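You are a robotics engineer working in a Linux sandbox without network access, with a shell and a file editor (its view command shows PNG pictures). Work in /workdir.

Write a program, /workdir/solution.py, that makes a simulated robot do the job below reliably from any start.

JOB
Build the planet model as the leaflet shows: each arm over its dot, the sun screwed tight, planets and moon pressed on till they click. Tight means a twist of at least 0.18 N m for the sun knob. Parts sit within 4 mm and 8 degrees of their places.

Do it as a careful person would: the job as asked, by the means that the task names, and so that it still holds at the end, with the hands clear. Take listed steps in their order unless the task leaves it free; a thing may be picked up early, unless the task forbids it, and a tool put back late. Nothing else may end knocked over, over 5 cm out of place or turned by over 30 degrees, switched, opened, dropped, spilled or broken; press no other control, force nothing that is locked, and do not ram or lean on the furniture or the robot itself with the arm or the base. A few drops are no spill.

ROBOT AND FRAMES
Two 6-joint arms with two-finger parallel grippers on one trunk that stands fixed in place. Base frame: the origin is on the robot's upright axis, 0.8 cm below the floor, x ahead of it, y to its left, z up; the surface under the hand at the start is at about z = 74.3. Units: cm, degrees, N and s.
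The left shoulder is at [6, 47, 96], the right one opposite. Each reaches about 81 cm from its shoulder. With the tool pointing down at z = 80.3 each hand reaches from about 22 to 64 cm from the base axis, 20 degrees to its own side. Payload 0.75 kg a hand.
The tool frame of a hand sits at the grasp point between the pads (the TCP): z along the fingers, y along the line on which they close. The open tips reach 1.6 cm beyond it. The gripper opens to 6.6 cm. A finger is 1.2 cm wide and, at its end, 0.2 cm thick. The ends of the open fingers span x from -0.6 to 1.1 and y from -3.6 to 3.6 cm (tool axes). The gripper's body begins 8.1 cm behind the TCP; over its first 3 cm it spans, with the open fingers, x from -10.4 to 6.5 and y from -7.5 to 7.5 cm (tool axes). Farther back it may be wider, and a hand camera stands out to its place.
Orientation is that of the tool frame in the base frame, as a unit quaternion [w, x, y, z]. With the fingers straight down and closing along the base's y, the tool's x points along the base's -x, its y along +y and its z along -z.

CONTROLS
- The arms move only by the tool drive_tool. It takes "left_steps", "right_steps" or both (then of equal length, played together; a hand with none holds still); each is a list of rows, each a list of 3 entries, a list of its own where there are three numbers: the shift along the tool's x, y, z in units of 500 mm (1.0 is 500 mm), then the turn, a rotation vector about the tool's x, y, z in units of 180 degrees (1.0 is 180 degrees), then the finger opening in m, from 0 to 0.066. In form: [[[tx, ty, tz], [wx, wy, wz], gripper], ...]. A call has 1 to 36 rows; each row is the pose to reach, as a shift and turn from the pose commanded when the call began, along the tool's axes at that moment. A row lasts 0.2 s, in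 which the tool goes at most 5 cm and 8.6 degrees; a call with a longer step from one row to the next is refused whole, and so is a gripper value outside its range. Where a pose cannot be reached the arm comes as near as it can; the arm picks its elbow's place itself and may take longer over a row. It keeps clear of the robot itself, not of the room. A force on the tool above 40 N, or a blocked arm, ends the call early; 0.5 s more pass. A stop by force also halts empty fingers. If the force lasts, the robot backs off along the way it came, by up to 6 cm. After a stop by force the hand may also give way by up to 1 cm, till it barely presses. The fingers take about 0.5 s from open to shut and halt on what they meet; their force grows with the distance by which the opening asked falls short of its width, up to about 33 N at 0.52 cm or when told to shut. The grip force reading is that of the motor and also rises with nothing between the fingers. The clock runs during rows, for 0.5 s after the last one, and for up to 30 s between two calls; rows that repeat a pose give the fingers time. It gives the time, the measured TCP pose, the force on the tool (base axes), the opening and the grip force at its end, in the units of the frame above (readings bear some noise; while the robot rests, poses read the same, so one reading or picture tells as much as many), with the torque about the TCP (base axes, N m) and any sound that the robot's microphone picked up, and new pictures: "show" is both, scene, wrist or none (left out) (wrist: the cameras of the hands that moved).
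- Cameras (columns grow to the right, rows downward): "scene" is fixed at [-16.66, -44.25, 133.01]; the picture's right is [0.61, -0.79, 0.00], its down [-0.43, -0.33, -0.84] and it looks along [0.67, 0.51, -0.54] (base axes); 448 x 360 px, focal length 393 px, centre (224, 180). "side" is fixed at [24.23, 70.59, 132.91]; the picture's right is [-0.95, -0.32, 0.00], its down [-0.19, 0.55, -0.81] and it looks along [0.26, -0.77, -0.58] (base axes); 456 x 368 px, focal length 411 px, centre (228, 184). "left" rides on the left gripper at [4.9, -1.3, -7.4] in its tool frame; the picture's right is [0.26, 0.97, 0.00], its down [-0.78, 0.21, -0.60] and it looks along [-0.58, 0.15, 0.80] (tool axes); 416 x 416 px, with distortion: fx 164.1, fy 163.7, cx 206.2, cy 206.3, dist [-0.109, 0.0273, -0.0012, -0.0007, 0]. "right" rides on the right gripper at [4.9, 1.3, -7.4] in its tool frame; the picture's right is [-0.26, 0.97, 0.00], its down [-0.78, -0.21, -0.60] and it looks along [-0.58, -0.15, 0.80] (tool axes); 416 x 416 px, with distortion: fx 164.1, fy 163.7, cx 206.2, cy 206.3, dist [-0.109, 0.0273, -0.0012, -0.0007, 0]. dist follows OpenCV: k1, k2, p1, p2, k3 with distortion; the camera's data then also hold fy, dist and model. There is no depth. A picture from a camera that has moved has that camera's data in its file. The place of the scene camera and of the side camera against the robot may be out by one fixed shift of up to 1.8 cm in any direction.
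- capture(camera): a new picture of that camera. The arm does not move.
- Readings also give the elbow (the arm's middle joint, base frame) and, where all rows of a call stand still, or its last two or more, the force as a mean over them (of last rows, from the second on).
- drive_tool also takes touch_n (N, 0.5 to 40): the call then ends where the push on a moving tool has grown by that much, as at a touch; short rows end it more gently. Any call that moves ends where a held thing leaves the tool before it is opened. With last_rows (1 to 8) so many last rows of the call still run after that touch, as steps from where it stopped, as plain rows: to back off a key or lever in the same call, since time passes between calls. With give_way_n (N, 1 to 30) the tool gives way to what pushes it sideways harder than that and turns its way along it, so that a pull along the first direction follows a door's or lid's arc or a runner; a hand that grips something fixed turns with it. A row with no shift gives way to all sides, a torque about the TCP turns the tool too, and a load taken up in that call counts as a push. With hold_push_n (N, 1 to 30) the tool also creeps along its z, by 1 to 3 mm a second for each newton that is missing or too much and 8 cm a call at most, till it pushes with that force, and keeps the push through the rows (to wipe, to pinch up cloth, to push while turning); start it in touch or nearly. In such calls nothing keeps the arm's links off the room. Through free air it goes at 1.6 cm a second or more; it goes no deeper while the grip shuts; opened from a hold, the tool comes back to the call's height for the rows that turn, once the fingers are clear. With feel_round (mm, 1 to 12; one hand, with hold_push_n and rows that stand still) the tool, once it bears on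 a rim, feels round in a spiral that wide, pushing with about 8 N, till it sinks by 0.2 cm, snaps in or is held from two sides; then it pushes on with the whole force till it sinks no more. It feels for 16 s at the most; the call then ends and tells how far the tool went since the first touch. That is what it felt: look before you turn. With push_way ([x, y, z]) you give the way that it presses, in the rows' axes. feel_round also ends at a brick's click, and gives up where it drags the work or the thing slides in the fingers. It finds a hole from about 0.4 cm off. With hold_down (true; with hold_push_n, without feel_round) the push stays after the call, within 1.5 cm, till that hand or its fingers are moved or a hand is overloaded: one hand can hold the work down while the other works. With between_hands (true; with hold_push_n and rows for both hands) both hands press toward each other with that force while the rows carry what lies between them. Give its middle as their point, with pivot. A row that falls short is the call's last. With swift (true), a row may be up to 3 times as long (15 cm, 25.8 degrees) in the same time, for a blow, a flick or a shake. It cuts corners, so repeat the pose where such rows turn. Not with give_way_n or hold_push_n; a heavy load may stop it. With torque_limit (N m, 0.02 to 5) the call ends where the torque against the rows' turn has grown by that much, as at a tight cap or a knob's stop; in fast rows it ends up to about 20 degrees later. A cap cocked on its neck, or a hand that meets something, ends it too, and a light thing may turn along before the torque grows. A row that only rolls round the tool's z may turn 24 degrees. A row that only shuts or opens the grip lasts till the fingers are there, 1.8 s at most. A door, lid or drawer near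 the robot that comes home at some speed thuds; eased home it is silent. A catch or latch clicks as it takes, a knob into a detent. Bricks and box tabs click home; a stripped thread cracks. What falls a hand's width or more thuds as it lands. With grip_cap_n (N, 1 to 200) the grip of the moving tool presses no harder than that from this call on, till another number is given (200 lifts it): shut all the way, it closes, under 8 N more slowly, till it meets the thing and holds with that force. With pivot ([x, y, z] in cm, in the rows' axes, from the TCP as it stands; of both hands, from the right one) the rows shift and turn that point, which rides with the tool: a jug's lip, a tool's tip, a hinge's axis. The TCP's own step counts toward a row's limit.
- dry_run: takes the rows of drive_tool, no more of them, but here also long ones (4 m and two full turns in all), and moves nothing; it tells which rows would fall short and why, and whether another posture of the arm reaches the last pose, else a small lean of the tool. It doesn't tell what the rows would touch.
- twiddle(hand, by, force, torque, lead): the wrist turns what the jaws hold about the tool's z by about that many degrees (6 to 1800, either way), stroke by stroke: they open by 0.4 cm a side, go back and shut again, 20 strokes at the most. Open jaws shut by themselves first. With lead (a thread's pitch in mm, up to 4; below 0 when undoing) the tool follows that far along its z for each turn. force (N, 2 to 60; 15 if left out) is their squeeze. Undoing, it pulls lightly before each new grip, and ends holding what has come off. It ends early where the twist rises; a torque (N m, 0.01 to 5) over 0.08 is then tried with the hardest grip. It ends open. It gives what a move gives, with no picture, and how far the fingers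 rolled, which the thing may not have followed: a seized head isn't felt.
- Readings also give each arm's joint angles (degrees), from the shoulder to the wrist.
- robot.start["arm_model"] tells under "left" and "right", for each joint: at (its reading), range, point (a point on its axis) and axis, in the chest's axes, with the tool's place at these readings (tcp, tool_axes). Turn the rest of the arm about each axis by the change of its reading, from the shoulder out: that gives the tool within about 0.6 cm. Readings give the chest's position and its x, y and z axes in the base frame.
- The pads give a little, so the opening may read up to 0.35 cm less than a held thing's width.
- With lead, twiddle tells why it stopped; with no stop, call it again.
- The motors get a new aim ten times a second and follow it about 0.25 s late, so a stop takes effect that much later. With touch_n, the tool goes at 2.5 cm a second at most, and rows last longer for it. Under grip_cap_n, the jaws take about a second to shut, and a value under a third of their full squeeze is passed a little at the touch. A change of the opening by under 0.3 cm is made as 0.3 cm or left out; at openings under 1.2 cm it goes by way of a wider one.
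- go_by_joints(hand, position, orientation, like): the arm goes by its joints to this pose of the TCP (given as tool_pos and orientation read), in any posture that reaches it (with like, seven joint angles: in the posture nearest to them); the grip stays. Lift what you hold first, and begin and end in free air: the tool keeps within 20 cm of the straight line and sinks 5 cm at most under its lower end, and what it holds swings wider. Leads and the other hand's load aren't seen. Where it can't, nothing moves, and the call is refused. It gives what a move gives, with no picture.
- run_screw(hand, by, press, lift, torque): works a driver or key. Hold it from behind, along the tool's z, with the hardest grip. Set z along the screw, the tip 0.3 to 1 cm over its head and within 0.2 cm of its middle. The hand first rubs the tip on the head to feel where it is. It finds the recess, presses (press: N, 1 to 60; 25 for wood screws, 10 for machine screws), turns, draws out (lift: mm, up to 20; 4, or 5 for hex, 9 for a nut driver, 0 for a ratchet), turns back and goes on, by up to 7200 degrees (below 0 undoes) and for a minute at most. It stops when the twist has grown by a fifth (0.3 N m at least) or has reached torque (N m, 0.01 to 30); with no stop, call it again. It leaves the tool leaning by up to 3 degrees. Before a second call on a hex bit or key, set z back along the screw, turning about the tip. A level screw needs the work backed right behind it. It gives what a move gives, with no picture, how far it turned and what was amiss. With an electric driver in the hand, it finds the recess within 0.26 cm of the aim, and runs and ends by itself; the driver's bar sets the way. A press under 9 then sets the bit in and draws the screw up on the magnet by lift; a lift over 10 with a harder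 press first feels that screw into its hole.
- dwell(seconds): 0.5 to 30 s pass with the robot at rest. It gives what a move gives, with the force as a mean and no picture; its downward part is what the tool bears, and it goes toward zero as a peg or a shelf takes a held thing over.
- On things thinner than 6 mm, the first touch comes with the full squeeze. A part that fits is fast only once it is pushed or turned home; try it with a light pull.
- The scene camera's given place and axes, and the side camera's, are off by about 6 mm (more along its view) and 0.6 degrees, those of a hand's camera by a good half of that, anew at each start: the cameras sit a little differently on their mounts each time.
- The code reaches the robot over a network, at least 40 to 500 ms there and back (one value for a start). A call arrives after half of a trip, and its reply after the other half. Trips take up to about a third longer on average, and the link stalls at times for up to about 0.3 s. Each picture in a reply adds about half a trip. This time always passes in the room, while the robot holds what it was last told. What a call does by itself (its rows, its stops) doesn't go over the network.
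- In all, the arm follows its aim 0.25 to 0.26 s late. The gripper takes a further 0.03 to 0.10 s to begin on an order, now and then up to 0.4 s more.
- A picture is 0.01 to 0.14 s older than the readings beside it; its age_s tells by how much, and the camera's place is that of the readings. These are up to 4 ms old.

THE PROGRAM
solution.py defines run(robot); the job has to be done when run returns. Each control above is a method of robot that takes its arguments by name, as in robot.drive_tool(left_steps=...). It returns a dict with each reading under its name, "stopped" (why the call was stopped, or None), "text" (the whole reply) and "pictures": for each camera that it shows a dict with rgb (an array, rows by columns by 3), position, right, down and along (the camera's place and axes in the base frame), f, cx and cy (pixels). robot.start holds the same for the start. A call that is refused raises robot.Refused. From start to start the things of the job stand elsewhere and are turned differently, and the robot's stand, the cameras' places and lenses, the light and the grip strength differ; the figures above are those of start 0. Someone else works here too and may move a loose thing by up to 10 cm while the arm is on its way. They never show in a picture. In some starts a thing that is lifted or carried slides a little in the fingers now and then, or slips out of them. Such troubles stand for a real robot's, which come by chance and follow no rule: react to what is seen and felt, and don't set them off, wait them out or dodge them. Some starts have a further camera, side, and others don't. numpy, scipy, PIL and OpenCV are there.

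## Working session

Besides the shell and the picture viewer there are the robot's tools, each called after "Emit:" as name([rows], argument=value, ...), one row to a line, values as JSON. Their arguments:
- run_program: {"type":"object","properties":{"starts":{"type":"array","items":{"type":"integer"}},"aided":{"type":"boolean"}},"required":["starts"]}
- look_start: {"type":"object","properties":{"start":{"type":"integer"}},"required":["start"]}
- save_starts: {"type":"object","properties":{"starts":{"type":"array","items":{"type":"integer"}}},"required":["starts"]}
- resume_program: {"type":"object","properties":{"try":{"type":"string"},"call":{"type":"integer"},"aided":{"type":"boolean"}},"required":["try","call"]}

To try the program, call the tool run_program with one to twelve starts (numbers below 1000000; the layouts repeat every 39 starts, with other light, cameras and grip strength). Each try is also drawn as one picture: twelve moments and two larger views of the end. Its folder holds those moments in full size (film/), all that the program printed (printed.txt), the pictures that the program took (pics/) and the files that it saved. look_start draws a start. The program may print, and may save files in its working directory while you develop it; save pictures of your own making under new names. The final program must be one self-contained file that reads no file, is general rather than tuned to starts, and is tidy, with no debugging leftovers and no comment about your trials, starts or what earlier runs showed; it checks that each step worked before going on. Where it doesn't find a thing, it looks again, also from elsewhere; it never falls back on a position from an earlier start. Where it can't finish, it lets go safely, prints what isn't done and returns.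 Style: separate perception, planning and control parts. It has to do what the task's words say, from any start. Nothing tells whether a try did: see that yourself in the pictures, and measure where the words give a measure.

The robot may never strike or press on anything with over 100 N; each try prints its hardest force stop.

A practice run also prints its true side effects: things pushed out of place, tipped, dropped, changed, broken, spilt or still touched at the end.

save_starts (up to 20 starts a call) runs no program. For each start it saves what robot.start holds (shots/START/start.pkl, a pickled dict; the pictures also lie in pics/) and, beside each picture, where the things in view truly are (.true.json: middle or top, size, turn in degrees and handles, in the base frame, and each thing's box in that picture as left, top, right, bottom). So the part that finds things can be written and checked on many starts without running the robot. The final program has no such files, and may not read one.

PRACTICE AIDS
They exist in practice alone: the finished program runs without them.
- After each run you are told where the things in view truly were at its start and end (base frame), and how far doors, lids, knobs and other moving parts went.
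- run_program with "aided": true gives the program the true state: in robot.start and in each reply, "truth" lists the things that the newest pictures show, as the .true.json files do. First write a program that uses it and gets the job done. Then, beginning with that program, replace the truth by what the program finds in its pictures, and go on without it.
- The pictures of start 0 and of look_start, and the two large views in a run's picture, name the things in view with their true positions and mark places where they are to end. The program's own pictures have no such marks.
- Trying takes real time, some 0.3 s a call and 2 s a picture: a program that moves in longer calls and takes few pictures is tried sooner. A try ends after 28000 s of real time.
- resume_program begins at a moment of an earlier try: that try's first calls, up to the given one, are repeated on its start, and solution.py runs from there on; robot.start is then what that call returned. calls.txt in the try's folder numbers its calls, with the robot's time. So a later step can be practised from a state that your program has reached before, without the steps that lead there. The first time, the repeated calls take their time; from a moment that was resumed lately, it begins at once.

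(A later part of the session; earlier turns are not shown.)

View /workdir/tmp/a.png

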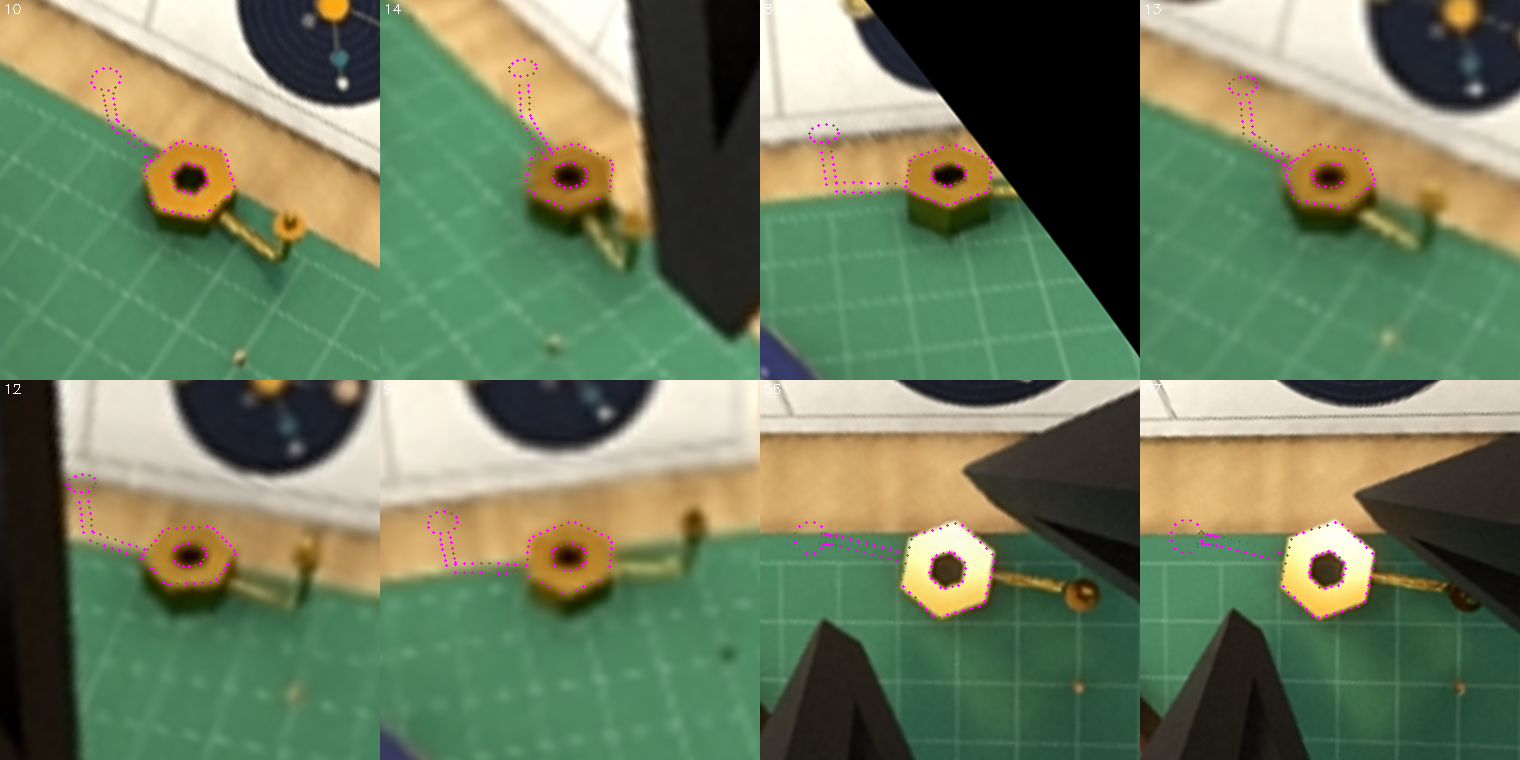

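```bash
cd /workdir && wc -l src/*.py && cat src/a_head.py src/b_geom.py src/c_kit.py src/d_view.py
```

```text
    26 src/a_head.py
   148 src/b_geom.py
   177 src/c_kit.py
   339 src/d_view.py
   326 src/e_find.py
   403 src/f_plan.py
   157 src/g_hand.py
   129 src/h_watch.py
   298 src/i_build.py
  2003 total
"""Build the planet model: six arms on the hexagonal post, the collar, the sun and the balls.

The joint readings are only roughly true, so every hand picture is located against the
grid of the cutting mat and the rings of the dial, and these fixes calibrate the arms as
the work goes on. Poses are 4 x 4 matrices in the mat's frame (z = 0 on its top); units
are cm, degrees and N.

The file has five parts: the kit, geometry, perception, planning and control.
"""
from collections import namedtuple
from functools import lru_cache, partial
from itertools import product

import cv2
import numpy as np
from scipy import ndimage
from scipy.spatial.distance import cdist
from scipy.spatial.transform import Rotation


class Setback(Exception):
    """A step did not work; it may be tried again."""


class Blocked(Setback):
    """There is no plan for a part as things stand."""

# ======================================================================================
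# Geometry
# ======================================================================================

X, Y, Z = np.eye(3)


def turn(vector):
    """The rotation matrix of a rotation vector in degrees."""
    return cv2.Rodrigues(np.radians(np.asarray(vector, float)))[0]


def turn_vector(matrix):
    return np.degrees(Rotation.from_matrix(matrix).as_rotvec())


def pose(position=(0, 0, 0), rotation=np.eye(3)):
    result = np.eye(4)
    result[:3, :3], result[:3, 3] = rotation, position
    return result


def inverse(frame):
    return pose(-frame[:3, 3] @ frame[:3, :3], frame[:3, :3].T)


def apply(frame, points):
    return np.asarray(points, float) @ frame[:3, :3].T + frame[:3, 3]


def shifted(frame, shift):
    return pose(frame[:3, 3] + shift, frame[:3, :3])


def spun(frame, angle):
    """The frame turned about its own z."""
    return pose(frame[:3, 3], frame[:3, :3] @ turn(Z * angle))


def nudged(frame, step):
    """The frame after a shift and a turn about its own origin, both in the outer axes."""
    return pose(frame[:3, 3] + step[:3], turn(step[3:6]) @ frame[:3, :3])


def difference(goal, frame):
    """The step that nudges frame onto goal."""
    return np.r_[goal[:3, 3] - frame[:3, 3], turn_vector(goal[:3, :3] @ frame[:3, :3].T)]


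def swing(start, end):
    """The least rotation that takes one direction to another."""
    normal = np.cross(start, end)
    angle = np.degrees(np.arctan2(length(normal), start @ end))
    return turn(unit(normal if length(normal) > 1e-6 else np.cross(start, X)) * angle)


def length(vectors):
    return np.linalg.norm(vectors, axis=-1)


def unit(vectors):
    return vectors / np.maximum(length(vectors), 1e-9)[..., None]


def wrap(value, period=360.0):
    return (value + period / 2) % period - period / 2


def bearing(vector):
    return np.degrees(np.arctan2(vector[1], vector[0]))


def tilt(frame):
    return np.degrees(np.arccos(np.clip(frame[2, 2], -1, 1)))


def spoke(angles):
    """Level unit vectors at these bearings."""
    angles = np.radians(angles)
    return np.stack([np.cos(angles), np.sin(angles), np.zeros_like(angles)], -1)


def robust_weights(errors, scale):
    return 1 / (1 + (errors / scale) ** 2) ** 2


class Linkage:
    """The nominal kinematics of one arm; joints are signed like those of the right arm."""

    def __init__(self, model, chest):
        moving = [0, 1, 3, 4, 5, 6]
        points, at = np.array(model["point"]), model["at"]
        mirror = np.sign(model["axis"][0][2])
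        self.signs = np.array([mirror, 1, 1, mirror, 1, mirror])
        self.limits = np.sort(np.array(model["range"])[moving] * self.signs[:, None])
        self.shoulder = points[1] + chest
        self.upper = length(points[3] - points[1])
        self.fore = length(points[5] - points[3])
        self.tool = length(model["tcp"] - points[5])
        self.crook = np.degrees(np.arccos(unit(points[3] - points[1])[2])) - at[1]

    def chain(self, joints):
        """Shoulder, elbow and wrist, the six joint axes, and the tool's pose."""
        waist = turn(Z * joints[0])
        forearm = waist @ turn(Y * (joints[1] + joints[2]))
        elbow = self.shoulder + waist @ turn(Y * (joints[1] + self.crook))[:, 2] * self.upper
        wrist = elbow + forearm[:, 2] * self.fore
        rolled = forearm @ turn(Z * joints[3])
        tool = rolled @ turn(Y * joints[4]) @ turn(Z * joints[5])
        pivots = np.array([self.shoulder, self.shoulder, elbow, wrist, wrist, wrist])
        axes = np.array([Z, waist[:, 1], waist[:, 1], forearm[:, 2], rolled[:, 1], tool[:, 2]])
        return pivots, axes, pose(wrist + tool[:, 2] * self.tool, tool)

    def forward(self, joints):
        return self.chain(joints)[2]

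    def solve(self, tool):
        """The joints with the elbow up and the wrist bent down; None if out of reach."""
        wrist = tool[:3, 3] - tool[:3, 2] * self.tool - self.shoulder
        cosine = (wrist @ wrist - self.upper ** 2 - self.fore ** 2) / (2 * self.upper * self.fore)
        if abs(cosine) > 1:
            return None
        bend = np.arccos(cosine)
        lift = (np.arctan2(length(wrist[:2]), wrist[2])
                - np.arctan2(self.fore * np.sin(bend), self.upper + self.fore * cosine))
        rest = (turn(Z * bearing(wrist)) @ turn(Y * np.degrees(lift + bend))).T @ tool[:3, :3]
        return np.array([bearing(wrist), np.degrees(lift) - self.crook,
                         np.degrees(bend) + self.crook, bearing(rest[:, 2]),
                         np.degrees(np.arccos(np.clip(rest[2, 2], -1, 1))),
                         bearing(rest[2] * [-1, 1, 0])])

    def torques(self, joints, force):
        """The joint torques (N m) with which the tool exerts a force."""
        pivots, axes, tool = self.chain(joints)
        return (np.cross(tool[:3, 3] - pivots, force) * axes).sum(1) / 100

    def weight(self, joints):
        """Roughly the torques (N m) that the arm's own weight puts on the joints."""
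        pivots, axes, tool = self.chain(joints)
        loads = ((0.3 * pivots[1] + 0.7 * pivots[2], 2), (0.4 * pivots[2] + 0.6 * pivots[3], 3),
                 (apply(tool, [-1.5, 0, -11]), 6))
        total = np.zeros(6)
        for centre, carried_by in loads:
            lever = centre - pivots
            total[:carried_by] += (lever[:, 0] * axes[:, 1] - lever[:, 1] * axes[:, 0])[:carried_by]
        return 0.077 * total



# ======================================================================================
# The kit
# ======================================================================================

GRID_PITCH, MAT_THICKNESS, MAT_COLOUR = 2.0, 0.8, np.array([74, 128, 92])
DIAL_RADIUS, DIAL_TOP, DOT_RADIUS = 12.8, 1.62, 0.75
GROUNDS = np.array([0, -MAT_THICKNESS, DIAL_TOP])  # The mat, the table and the dial.
RING_RADII = np.array([11.4, 9.825, 8.25, 6.675, 5.1, 3.725])
POST_FOOT, POST_SHOULDER, POST_TOP = 2.62, 10.4, 12.7
HUB_FLAT, HUB_HOLE, HUB_HEIGHT, HUB_COLOUR = 1.3, 0.52, 1.3, (140, 100, 28)
COLLAR_COLOUR, SUN_COLOUR = (48, 45, 42), (242, 188, 40)
# Polished faces run from dark to glaring with the light.
SHADES = {HUB_COLOUR: [(60, 42, 12), (95, 66, 18), (200, 145, 40), (250, 195, 70), (255, 230, 150), (255, 250, 225)],
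          COLLAR_COLOUR: [(90, 83, 75), (150, 138, 122)], SUN_COLOUR: [(215, 145, 15)]}
ROD_RADIUS, BRANCH_DROP, CUP_RADIUS, CUP_TOP, PIN_LENGTH = 0.15, 2.2, 0.45, 11.94, 0.7
SOCKET_RADIUS, CLICK_TRAVEL, RING_RADIUS = 0.5, 0.09, 2.2
KNOB_BASE, COLLAR_HEIGHT, SCREW_PITCH, THREAD_LENGTH = 0.95, 1.2, 0.1, 0.63
LEVEL = 10  # A part that is tilted by less than this counts as standing.
LEAFLET_WIDTH, LEAFLET_RISE = 42.0, np.array([15.0, 0, 26.0])

# From the bottom up: the bearing of the arm's dot, and how far out its pins stand.
ARMS = {"saturn": (180, [11.6]), "jupiter": (0, [10.0]), "mars": (120, [8.4]),
        "earth": (300, [6.8, 9.8]), "venus": (60, [5.2]), "mercury": (240, [3.8])}
# In the leaflet's order: the radius, the height of the middle and the colour.
BALLS = {"sun": (2.1, 2.2, SUN_COLOUR),
         "venus": (1.0, 1.3, (240, 217, 88)), "mercury": (0.8, 1.1, (160, 154, 142)),
         "mars": (0.9, 1.22, (192, 68, 43)), "moon": (0.7, 0.93, (245, 240, 227)),
         "earth": (1.0, 1.4, (63, 125, 187)),
         "saturn": (1.3, 1.6, (239, 226, 164)), "jupiter": (1.6, 1.9, (238, 181, 105))}


def line(start, end, radius=0.0, pitch=0.3):
    """Samples of a sharp edge, or of both flanks of a rod: point, direction, signed radius."""
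    start, end = np.array(start, float), np.array(end, float)
    count = int(length(end - start) / pitch) + 1
    return [np.r_[start + (end - start) * (k + 0.5) / count, unit(end - start), flank]
            for k in range(count) for flank in {radius, -radius}]


def circle(centre, radius, count=24):
    return [np.r_[centre + radius * spoke(angle), spoke(angle + 90), 0]
            for angle in np.arange(count) * 360 / count]


def hexagon(height, flat):
    corners = Z * height + spoke(np.arange(30, 391, 60.0)) * flat / np.cos(np.pi / 6)
    return [sample for a, b in zip(corners, corners[1:]) for sample in line(a, b)]


def beads(start, end, radius):
    """Spheres (centre, radius) that fill a rod."""
    count = int(length(np.subtract(end, start)) / max(radius, 0.5)) + 2
    return [np.r_[point, radius] for point in np.linspace(start, end, count)]


def placed(frame, spheres):
    return np.c_[apply(frame, spheres[:, :3]), spheres[:, 3]]


def wreath(centre, radius, thickness, count=12):
    return [np.r_[centre + radius * spoke(angle), thickness] for angle in np.arange(count) * 360 / count]


class Thing:
    """A rigid thing: its edges and the spheres that fill it, in its own frame, and its pose.

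    radius is half the width at which it is gripped; a round thing is a sphere of that
    radius on a socket. foot is the height of its origin when it stands, and base the
    radius on which it stands. A part is fitted when it is on the model, and fast once it
    has been pushed or screwed home.
    """

    def __init__(self, name, kind, edges, body, radius=0.0, foot=0.0, colour=None):
        self.name, self.kind, self.radius, self.foot, self.colour = name, kind, radius, foot, colour
        self.edges, self.body = np.reshape(edges, (-1, 7)), np.array(body)
        self.round = kind in ("ball", "knob")
        self.span = 2 * (RING_RADIUS if str(self) == "saturn ball" else radius)
        self.base, self.depth = {"ball": SOCKET_RADIUS, "knob": KNOB_BASE}.get(kind, radius), 0.9
        self.pose, self.last_place, self.fitted, self.fast = None, None, False, False

    def __str__(self):
        return f"{self.name} {self.kind}"

    def lose(self):
        if self.pose is not None:
            self.pose, self.last_place, self.fitted = None, self.pose[:3, 3], False

    def spheres(self, frame=None):
        return placed(self.pose if frame is None else frame, self.body)

    def rest_height(self, frame):
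        """How high its origin is when it rests on level ground, turned like frame."""
        cosine, sine = frame[2, 2], length(frame[2, :2])
        return max(self.foot * cosine + self.base * sine, self.span / 2 * sine, self.radius * self.round)

    def outline(self, eye):
        """Points and directions of the edges as they are seen from a point of its frame."""
        points, directions = self.edges[:, :3], self.edges[:, 3:6]
        points = points + self.edges[:, 6:] * unit(np.cross(directions, points - eye))
        if not self.round:
            return points, directions
        sights = unit(eye - points)
        seen = (length(np.cross(points, sights)) > self.radius) | ((points * sights).sum(1) > 0)
        sine, axis = self.radius / length(eye), unit(eye)
        side = unit(np.cross(axis, X))
        outward = spoke(np.arange(0, 360, 10.0))[:, :2] @ [side, np.cross(axis, side)]
        rim = self.radius * (axis * sine + outward * np.sqrt(max(1 - sine ** 2, 0)))
        return np.r_[rim, points[seen]], np.r_[np.cross(axis, outward), directions[seen]]


def hub_height(name):
    """The height of the middle of an arm's hub in the finished model."""
    return POST_FOOT + (list(ARMS).index(name) + 0.5) * HUB_HEIGHT


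def make_hub(stub=()):
    edges = [*hexagon(HUB_HEIGHT / 2, HUB_FLAT), *hexagon(HUB_HEIGHT / 2, HUB_HOLE), *stub]
    return Thing("bare", "hub", edges, wreath(0, 0.8, 0.65, 6), HUB_FLAT, HUB_HEIGHT / 2, HUB_COLOUR)


def make_arm(name):
    reaches, cup = ARMS[name][1], CUP_TOP - hub_height(name)
    rods = [([1.6, 0, 0], [reaches[0], 0, 0]), ([reaches[0], 0, 0], [reaches[0], 0, cup - 0.6])]
    for reach in reaches[1:]:
        rods += [([reaches[0], 0, cup - BRANCH_DROP], [reach, 0, cup - BRANCH_DROP]),
                 ([reach, 0, cup - BRANCH_DROP], [reach, 0, cup - 0.6])]
    edges, body = list(make_hub().edges), list(make_hub().body)
    for start, end in rods:
        edges += line(start, end, ROD_RADIUS)
        body += beads(start, end, 0.25)
    for reach in reaches:
        edges += circle(np.array([reach, 0, cup]), CUP_RADIUS, 12)
        body += [[reach, 0, cup - 0.3, 0.5], [reach, 0, cup + PIN_LENGTH - 0.25, 0.3]]
    return Thing(name, "arm", edges, body, HUB_FLAT, HUB_HEIGHT / 2, HUB_COLOUR)


def make_ball(name):
    radius, foot, colour = BALLS[name]
    edges, body = [], [[0, 0, 0, radius], [0, 0, SOCKET_RADIUS - foot, SOCKET_RADIUS]]
    if name == "saturn":
        edges, body = circle(0 * Z, RING_RADIUS, 48), body + wreath(0, 1.9, 0.3, 20)
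    return Thing(name, "knob" if name == "sun" else "ball", edges, body, radius, foot, colour)


def make_pin():
    """The top of an arm, with its origin where a ball comes to sit."""
    edges = circle(0 * Z, CUP_RADIUS, 20) + line(-2.2 * Z, -0.7 * Z, ROD_RADIUS, 0.5)
    return Thing("upright", "pin", edges, [[0, 0, 0, PIN_LENGTH]], CUP_RADIUS, 0, HUB_COLOUR)


def make_collar():
    edges = circle(0.6 * Z, 1.2) + circle(-0.6 * Z, 1.2) + circle(0.6 * Z, 0.6) + line(-0.6 * Z, 0.6 * Z, 1.2)
    return Thing("spacer", "collar", edges, wreath(0, 0.6, 0.6, 6), 1.2, 0.6, COLLAR_COLOUR)


def make_dial():
    body = beads(POST_FOOT * Z, (POST_TOP - 0.6) * Z, 0.6) + wreath(DIAL_TOP * Z, 1.0, 1.0, 6)
    return Thing("star", "dial", [], body + wreath(0.6 * Z, DIAL_RADIUS - 0.4, 0.7, 90))


def make_leaflet():
    left, right = Y * LEAFLET_WIDTH / 2, -Y * LEAFLET_WIDTH / 2
    edges = line(left, right, pitch=1.0)
    for corner in (left, right):
        edges += line(corner, corner + LEAFLET_RISE, pitch=1.0)
    body, behind = [], np.cross(Y, unit(LEAFLET_RISE))
    for share in np.linspace(0.04, 0.96, 13):
        row = share * LEAFLET_RISE + 1.3 * behind
        body += [np.r_[point, 1.8] for point in np.linspace(row + left - Y, row + right + Y, 18)]
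    return Thing("standing", "leaflet", edges, body)


def make_parts():
< truncated lines 361-407 >
        return self.pose[:3, 3]

    def project(self, points):
        local = apply(inverse(self.pose), points)
        x, y = np.moveaxis(np.clip(local[..., :2] / np.maximum(local[..., 2:], 1e-3), -4, 4), -1, 0)
        k1, k2, p1, p2, k3 = self.distortion
        r = x * x + y * y
        gain = 1 + r * (k1 + r * (k2 + r * k3))
        bent = np.stack([x * gain + 2 * p1 * x * y + p2 * (r + 2 * x * x),
                         y * gain + 2 * p2 * x * y + p1 * (r + 2 * y * y)], -1)
        return bent * self.focal + self.centre

    def rays(self, pixels):
        """The sight lines of pixels (n x 2), in the camera's axes."""
        if not len(pixels):
            return np.zeros((0, 3))
        flat = cv2.undistortPointsIter(((pixels - self.centre) / self.focal)[:, None], np.eye(3),
                                       self.distortion, None, None, (cv2.TERM_CRITERIA_COUNT, 20, 0))
        return np.c_[flat[:, 0], np.ones(len(flat))]

    def on_level(self, rays, height):
        """Where sight lines meet a level plane."""
        ways = rays @ self.pose[:3, :3].T
        return self.position + ways * (height - self.position[2]) / np.minimum(ways[..., 2:], -1e-3)

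    def sample(self, pixels, image=None):
        image = self.rgb if image is None else image
        pixels = np.asarray(pixels, np.float32)
        count = pixels.size // 2
        table = np.resize(pixels, (count // 1024 + 1, 1024, 2))
        values = cv2.remap(image, table, None, cv2.INTER_LINEAR)
        return values.reshape(-1, *image.shape[2:])[:count].reshape(pixels.shape[:-1] + image.shape[2:])

    def shows(self, pixels):
        """Whether pixels lie in the picture and are not covered by the gripper."""
        return self.sample(pixels, self.clear) > 0

    def mask(self, corners):
        cv2.fillConvexPoly(self.clear, cv2.convexHull(np.round(self.project(corners)).astype(np.int32)), 0)

    def mask_gripper(self, tool, width):
        levels, self.clear = np.arange(-8.1, 1.7, 0.485), np.ones_like(self.clear)
        for side, (low, high) in product((-1, 1), zip(levels, levels[1:])):
            self.mask(apply(tool, np.r_[finger_corners(low, width, side), finger_corners(high, width, side)]))
        self.clear[int(self.project(apply(tool, [-2.6, 0, -6.5]))[1]):] = 0
        self.clear = cv2.erode(self.clear, np.ones((3, 3)), borderValue=0)


def fit_mount(view, width):
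    """The camera's pose on the gripper, from the long edges of the two fingers.

    view shows the mean of several pictures, and its pose is the nominal one in the
    tool's frame.
    """
    edges = []
    for side in (-1, 1):
        for corner, top, way in ((0, -4.7, -1), (3, -2.3, 1)):
            edges += [[finger_corners(z + 0.05 * k * side * way, width, side)[corner] for k in (0, 1)]
                      for z in np.linspace(top, 1.2, 14)]
    edges = np.array(edges)
    grey = np.log(view.rgb.mean(-1) + 60)

    def contrast(shifts, blur):
        pixels = view.project(edges - shifts[:, None, None])
        across = unit(pixels[:, :, 1] - pixels[:, :, 0])[..., ::-1] * [blur, -blur]
        image = cv2.GaussianBlur(grey, (0, 0), blur)
        steps = view.sample(pixels[:, :, 0] - across, image) - view.sample(pixels[:, :, 0] + across, image)
        return np.tanh(steps / 0.3).mean(1)

    shift = np.zeros(3)
    for step, count, blur in ((0.15, 9, 3.0), (0.05, 4, 1.5), (0.015, 4, 1.0)):
        shifts = shift + step * np.array(list(product(range(-count, count + 1), repeat=3)))
        shift = shifts[contrast(shifts, blur).argmax()]
    return shifted(view.pose, shift)


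def mat_mask(rgb):
    red, green, blue = np.moveaxis(cv2.GaussianBlur(rgb, (0, 0), 0.8) + 4, -1, 0)
    return (green > 1.2 * red) & (green > 1.1 * blue) & (blue > 0.42 * green) & (green > 25)


def dial_mask(rgb):
    red, green, blue = np.moveaxis(cv2.medianBlur(rgb, 5) + 4, -1, 0)
    return (blue > 1.25 * red) & (blue > 1.3 * green) & (blue > 35)


def printed_lines(view, ground, margin, strength):
    """Points of thin bright lines on a ground: sight lines through each point, through a
    pixel along its line and through a pixel across it (3 x n x 3)."""
    ground = cv2.morphologyEx(ground.astype(np.uint8), cv2.MORPH_CLOSE, np.ones((5, 5)))
    ground = cv2.erode(ground, np.ones((margin, margin))) > 0
    grey = np.log(view.rgb.sum(-1) + 20)
    dx, dy, xx, xy, yy = (ndimage.gaussian_filter(grey, 1.1, order=order)
                          for order in ((0, 1), (1, 0), (0, 2), (1, 1), (2, 0)))
    spread = np.hypot((xx - yy) / 2, xy)
    across, along = (xx + yy) / 2 - spread, (xx + yy) / 2 + spread
    weight = np.maximum(-across, 0) * ground
    angle = 0.5 * np.arctan2(cv2.GaussianBlur(-2 * xy * weight, (0, 0), 2),
                             cv2.GaussianBlur((yy - xx) * weight, (0, 0), 2))
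    nx, ny = np.cos(angle), np.sin(angle)
    bend = xx * nx * nx + 2 * xy * nx * ny + yy * ny * ny
    offset = -(dx * nx + dy * ny) / np.minimum(bend, -1e-6)
    found = (ground & (bend < -strength) & (np.abs(along) < -0.5 * across)
             & (np.abs(offset) * np.maximum(np.abs(nx), np.abs(ny)) < 0.55))
    found &= bend <= np.sort(bend[found])[:4000].max(initial=-np.inf)
    normals = np.stack([nx[found], ny[found]], -1)
    pixels = np.argwhere(found)[:, ::-1] + normals * offset[found][:, None]
    rays = np.array([view.rays(pixels + step) for step in (0, normals[:, ::-1] * [1, -1], normals)])
    return rays[:, unit(rays[0]) @ view.pose[2, :3] < -0.3]


def convergence(ways, direction):
    """How sharply sight lines gather on straight lines that run in a direction."""
    side = unit(np.cross(Z, direction))
    angles = np.degrees(np.arctan2(ways @ side, ways @ np.cross(side, direction)))
    counts = np.bincount(((angles + 180) * 4).astype(int)).astype(float)
    return np.square(ndimage.gaussian_filter1d(counts, 1.5, order=1)).sum()


def acquire_grid(view, lines):
    """Correct a rough camera pose by the grid, up to a shift by whole cells."""
    rotation = view.pose[:3, :3]
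    runs = np.abs((np.cross(lines[0], lines[1]) @ rotation.T)[:, :2]).argmin(1)
    for swings in (np.arange(-14, 14.1), np.arange(-2, 2.1, 0.25)):
        scores = []
        for axis in (0, 1):
            ways = lines[0, runs == axis] @ rotation.T
            scores.append([[convergence(ways, turn(Z * yaw + np.eye(3)[1 - axis] * tip)[:, axis])
                            for tip in swings] for yaw in swings])
        yaw = np.max(scores, 2).sum(0).argmax()
        about_y, about_x = np.argmax(scores, 2)[:, yaw]
        rotation = turn(-swings[[about_x, about_y, yaw]]) @ rotation
    heights = np.maximum(view.position[2] + np.linspace(-4, 4, 240), 0.7 * view.position[2])
    waves = []
    for axis in (0, 1):
        crossing = lines[0, runs != axis] @ rotation.T
        reach = np.outer(heights, crossing[:, axis] / -crossing[:, 2])
        waves.append(np.exp(2j * np.pi * reach / GRID_PITCH).sum(1))
    best = np.abs(waves).sum(0).argmax()
    phase = -np.angle(waves)[:, best] * GRID_PITCH / (2 * np.pi)
    place = view.position[:2] + wrap(phase - view.position[:2], GRID_PITCH)
    view.pose = pose(np.r_[place, heights[best]], rotation)


def vote_dial_centre(view, rings):
    """The common centre of the dial's rings, or None."""
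    points, along, _ = view.on_level(rings, DIAL_TOP)
    inward = np.cross(unit(along - points), Z)
    votes = (points + inward * np.r_[RING_RADII, -RING_RADII][:, None, None]).reshape(-1, 3)
    bins = [middle + np.arange(-50, 50, 0.2) for middle in view.position[:2]]
    count = cv2.GaussianBlur(np.histogram2d(votes[:, 0], votes[:, 1], bins)[0], (0, 0), 1.5)
    row, column = np.unravel_index(count.argmax(), count.shape)
    return np.array([bins[0][row], bins[1][column]]) + 0.1 if count.max() > 5 else None


def line_errors(view, lines, centre=None):
    """How many pixels line points miss the grid by, or the rings about centre; also the
    slopes of that against the camera's pose (6) and the centre (2)."""
    points, along, across = view.on_level(lines, 0.0 if centre is None else DIAL_TOP)
    if centre is None:
        normals = np.eye(3)[np.abs(along - points)[:, :2].argmin(1)]
        misses = wrap((points * normals).sum(1), GRID_PITCH)
    else:
        radial = points - np.r_[centre, DIAL_TOP]
        normals, radii = unit(radial), length(radial)
        misses = radii - RING_RADII[np.abs(radii[:, None] - RING_RADII).argmin(1)]
    pixel = np.maximum(np.abs(((across - points) * normals).sum(1)), 0.06)
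    sights = points - view.position
    slopes = normals - np.outer((normals * sights).sum(1) / sights[:, 2], Z)
    slopes = np.c_[slopes, np.radians(np.cross(sights, slopes)), -normals[:, :2] * (centre is not None)]
    usable = (np.abs((unit(along - points) * normals).sum(1)) < 0.25) & (pixel < 0.35)
    return (misses / pixel)[usable], (slopes / pixel[:, None])[usable]


def refine_on_lines(view, spread, grid, rings, centre):
    """Fit the camera's pose, known to the covariance spread, and the dial's centre.

    Gives the centre, the picture's information on the pose, and how many more points lie
    on the grid, and on the rings, than just beside them.
    """
    guess, prior = view.pose, np.eye(8)
    prior[:6, :6] = np.linalg.inv(spread)
    for scale in (6, 5, 4, 4, 3, 2, 1.5, 1, 1, 0.8):
        sets = line_errors(view, grid), line_errors(view, rings, centre)
        information, pull = np.zeros((8, 8)), prior @ np.r_[difference(view.pose, guess), 0, 0]
        for (errors, slopes), trust in zip(sets, (0.15, 0.6)):
            weighted = slopes.T * robust_weights(errors, scale) * trust
            information += weighted @ slopes
            pull += weighted @ errors
        step = -np.linalg.solve(information + prior, pull)
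        view.pose, centre = nudged(view.pose, step), centre + step[6:]
    shared = information[:6, 6:] @ np.linalg.solve(information[6:, 6:] + np.eye(2), information[6:, :6])
    hits = [np.histogram(np.abs(errors), [0, 0.8, 1.6, 5])[0] @ [1, 0, -1] for errors, _ in sets]
    return centre, information[:6, :6] - shared, hits


Fix = namedtuple("Fix", "information centre")


def locate(view, spread, centre):
    """Set view.pose from the printed lines; centre is where the dial was last seen.

    Gives a Fix, whose centre is None if the dial is not in view, or None on failure.
    """
    grid = printed_lines(view, mat_mask(view.rgb), 7, 0.006)
    rings = printed_lines(view, dial_mask(view.rgb), 3, 0.03)
    guess, unsure = view.pose, np.trace(spread[:2, :2]) > 0.3 ** 2
    for afresh in (True,) if unsure or centre is None else (False, True):
        view.pose, start = guess, centre
        if afresh and grid.shape[1] > 400:
            acquire_grid(view, grid)
        voted = vote_dial_centre(view, rings)
        if voted is not None and unsure and centre is not None:
            cells = np.round((centre - voted) / GRID_PITCH) * GRID_PITCH
            view.pose, start = shifted(view.pose, np.r_[cells, 0]), voted + cells
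        elif voted is not None and (centre is None or length(voted - centre) > 0.4):
            start = voted
        elif centre is None or np.trace(spread[:2, :2]) > 0.8 ** 2:
            break
        found, information, (on_grid, on_rings) = refine_on_lines(view, 4 * spread, grid, rings, start)
        dial_seen = on_rings > max(250, 0.3 * rings.shape[1])
        if on_grid > max(200 if afresh else 70, 0.15 * grid.shape[1]) or (dial_seen and grid.shape[1] < 600):
            return Fix(information, found if dial_seen else None)
    view.pose = guess
    return None


class Calibration:
    """A Kalman filter for how joint readings map to the gripper's true pose on the mat.

    The state: the robot's place (6), the joints' offsets (6), their sag under weight (6),
    their scale errors (6) and the seat of the gripper on the wrist (6).
    """

    PRIOR = np.r_[[3, 3, 2, 0.3, 0.3, 8], [1, 1.5, 1.5, 3, 3, 4], [0, 0.15, 0.3, 0.4, 0.4, 0],
                  [0.008] * 6, [0.6] * 3, [0.4] * 3]
    DRIFT = np.r_[[0.05] * 3, [0] * 3, [0.04] * 3, [0.12] * 3, [0] * 18]
    NOISE = np.r_[[0.015] * 3, [0.04] * 3]

    def __init__(self, linkage, stand):
        self.linkage, self.stand = linkage, stand
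        self.state, self.covariance = np.zeros(30), np.diag(self.PRIOR ** 2)
        self.last_joints = None

    def base(self):
        """The pose of the robot's base frame."""
        return nudged(self.stand, self.state[:6])

    def joint_errors(self, joints, state, weight=None):
        weight = self.linkage.weight(joints) if weight is None else weight
        return state[6:12] + state[12:18] * weight + state[18:24] * joints

    def tool(self, joints, state=None, weight=None):
        state = self.state if state is None else state
        wrist = self.linkage.forward(joints + self.joint_errors(joints, state, weight))
        return nudged(self.stand, state[:6]) @ wrist @ nudged(pose(), state[24:])

    def joints(self, tool):
        """The readings at which the gripper truly has this pose, or None."""
        true = self.linkage.solve(inverse(self.base()) @ tool @ inverse(nudged(pose(), self.state[24:])))
        if true is None:
            return None
        weight = self.linkage.weight(true - self.state[6:12])
        return (true - self.state[6:12] - self.state[12:18] * weight) / (1 + self.state[18:24])

    def slopes(self, joints, mount, state):
        weight = self.linkage.weight(joints)
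        camera = self.tool(joints, state, weight) @ mount
        return camera, np.array([difference(self.tool(joints, state + 1e-4 * step, weight) @ mount, camera)
                                 for step in np.eye(30)]).T / 1e-4

    def predict(self, joints, mount):
        """The camera's likely pose and the covariance of that."""
        if self.last_joints is not None:
            travel = min(np.abs(joints - self.last_joints).sum() / 60, 1.0)
            self.covariance = self.covariance + np.diag(self.DRIFT ** 2) * (0.15 + travel)
        self.last_joints = joints
        camera, slopes = self.slopes(joints, mount, self.state)
        return camera, slopes @ self.covariance @ slopes.T

    def correct(self, joints, mount, seen, information):
        noise = np.linalg.inv(information + 1e-3 * np.eye(6)) + np.diag(self.NOISE ** 2)
        state = self.state
        for _ in range(3):
            camera, slopes = self.slopes(joints, mount, state)
            gain = self.covariance @ slopes.T @ np.linalg.inv(slopes @ self.covariance @ slopes.T + noise)
            state = self.state + gain @ (difference(seen, camera) + slopes @ (state - self.state))
        self.state, self.covariance = state, self.covariance - gain @ slopes @ self.covariance

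    def reseat(self, old_mount, new_mount):
        """Keep the camera's pose as it is while its place on the gripper is revised."""
        seat = nudged(pose(), self.state[24:]) @ old_mount @ inverse(new_mount)
        self.state[24:] = difference(seat, pose())
```

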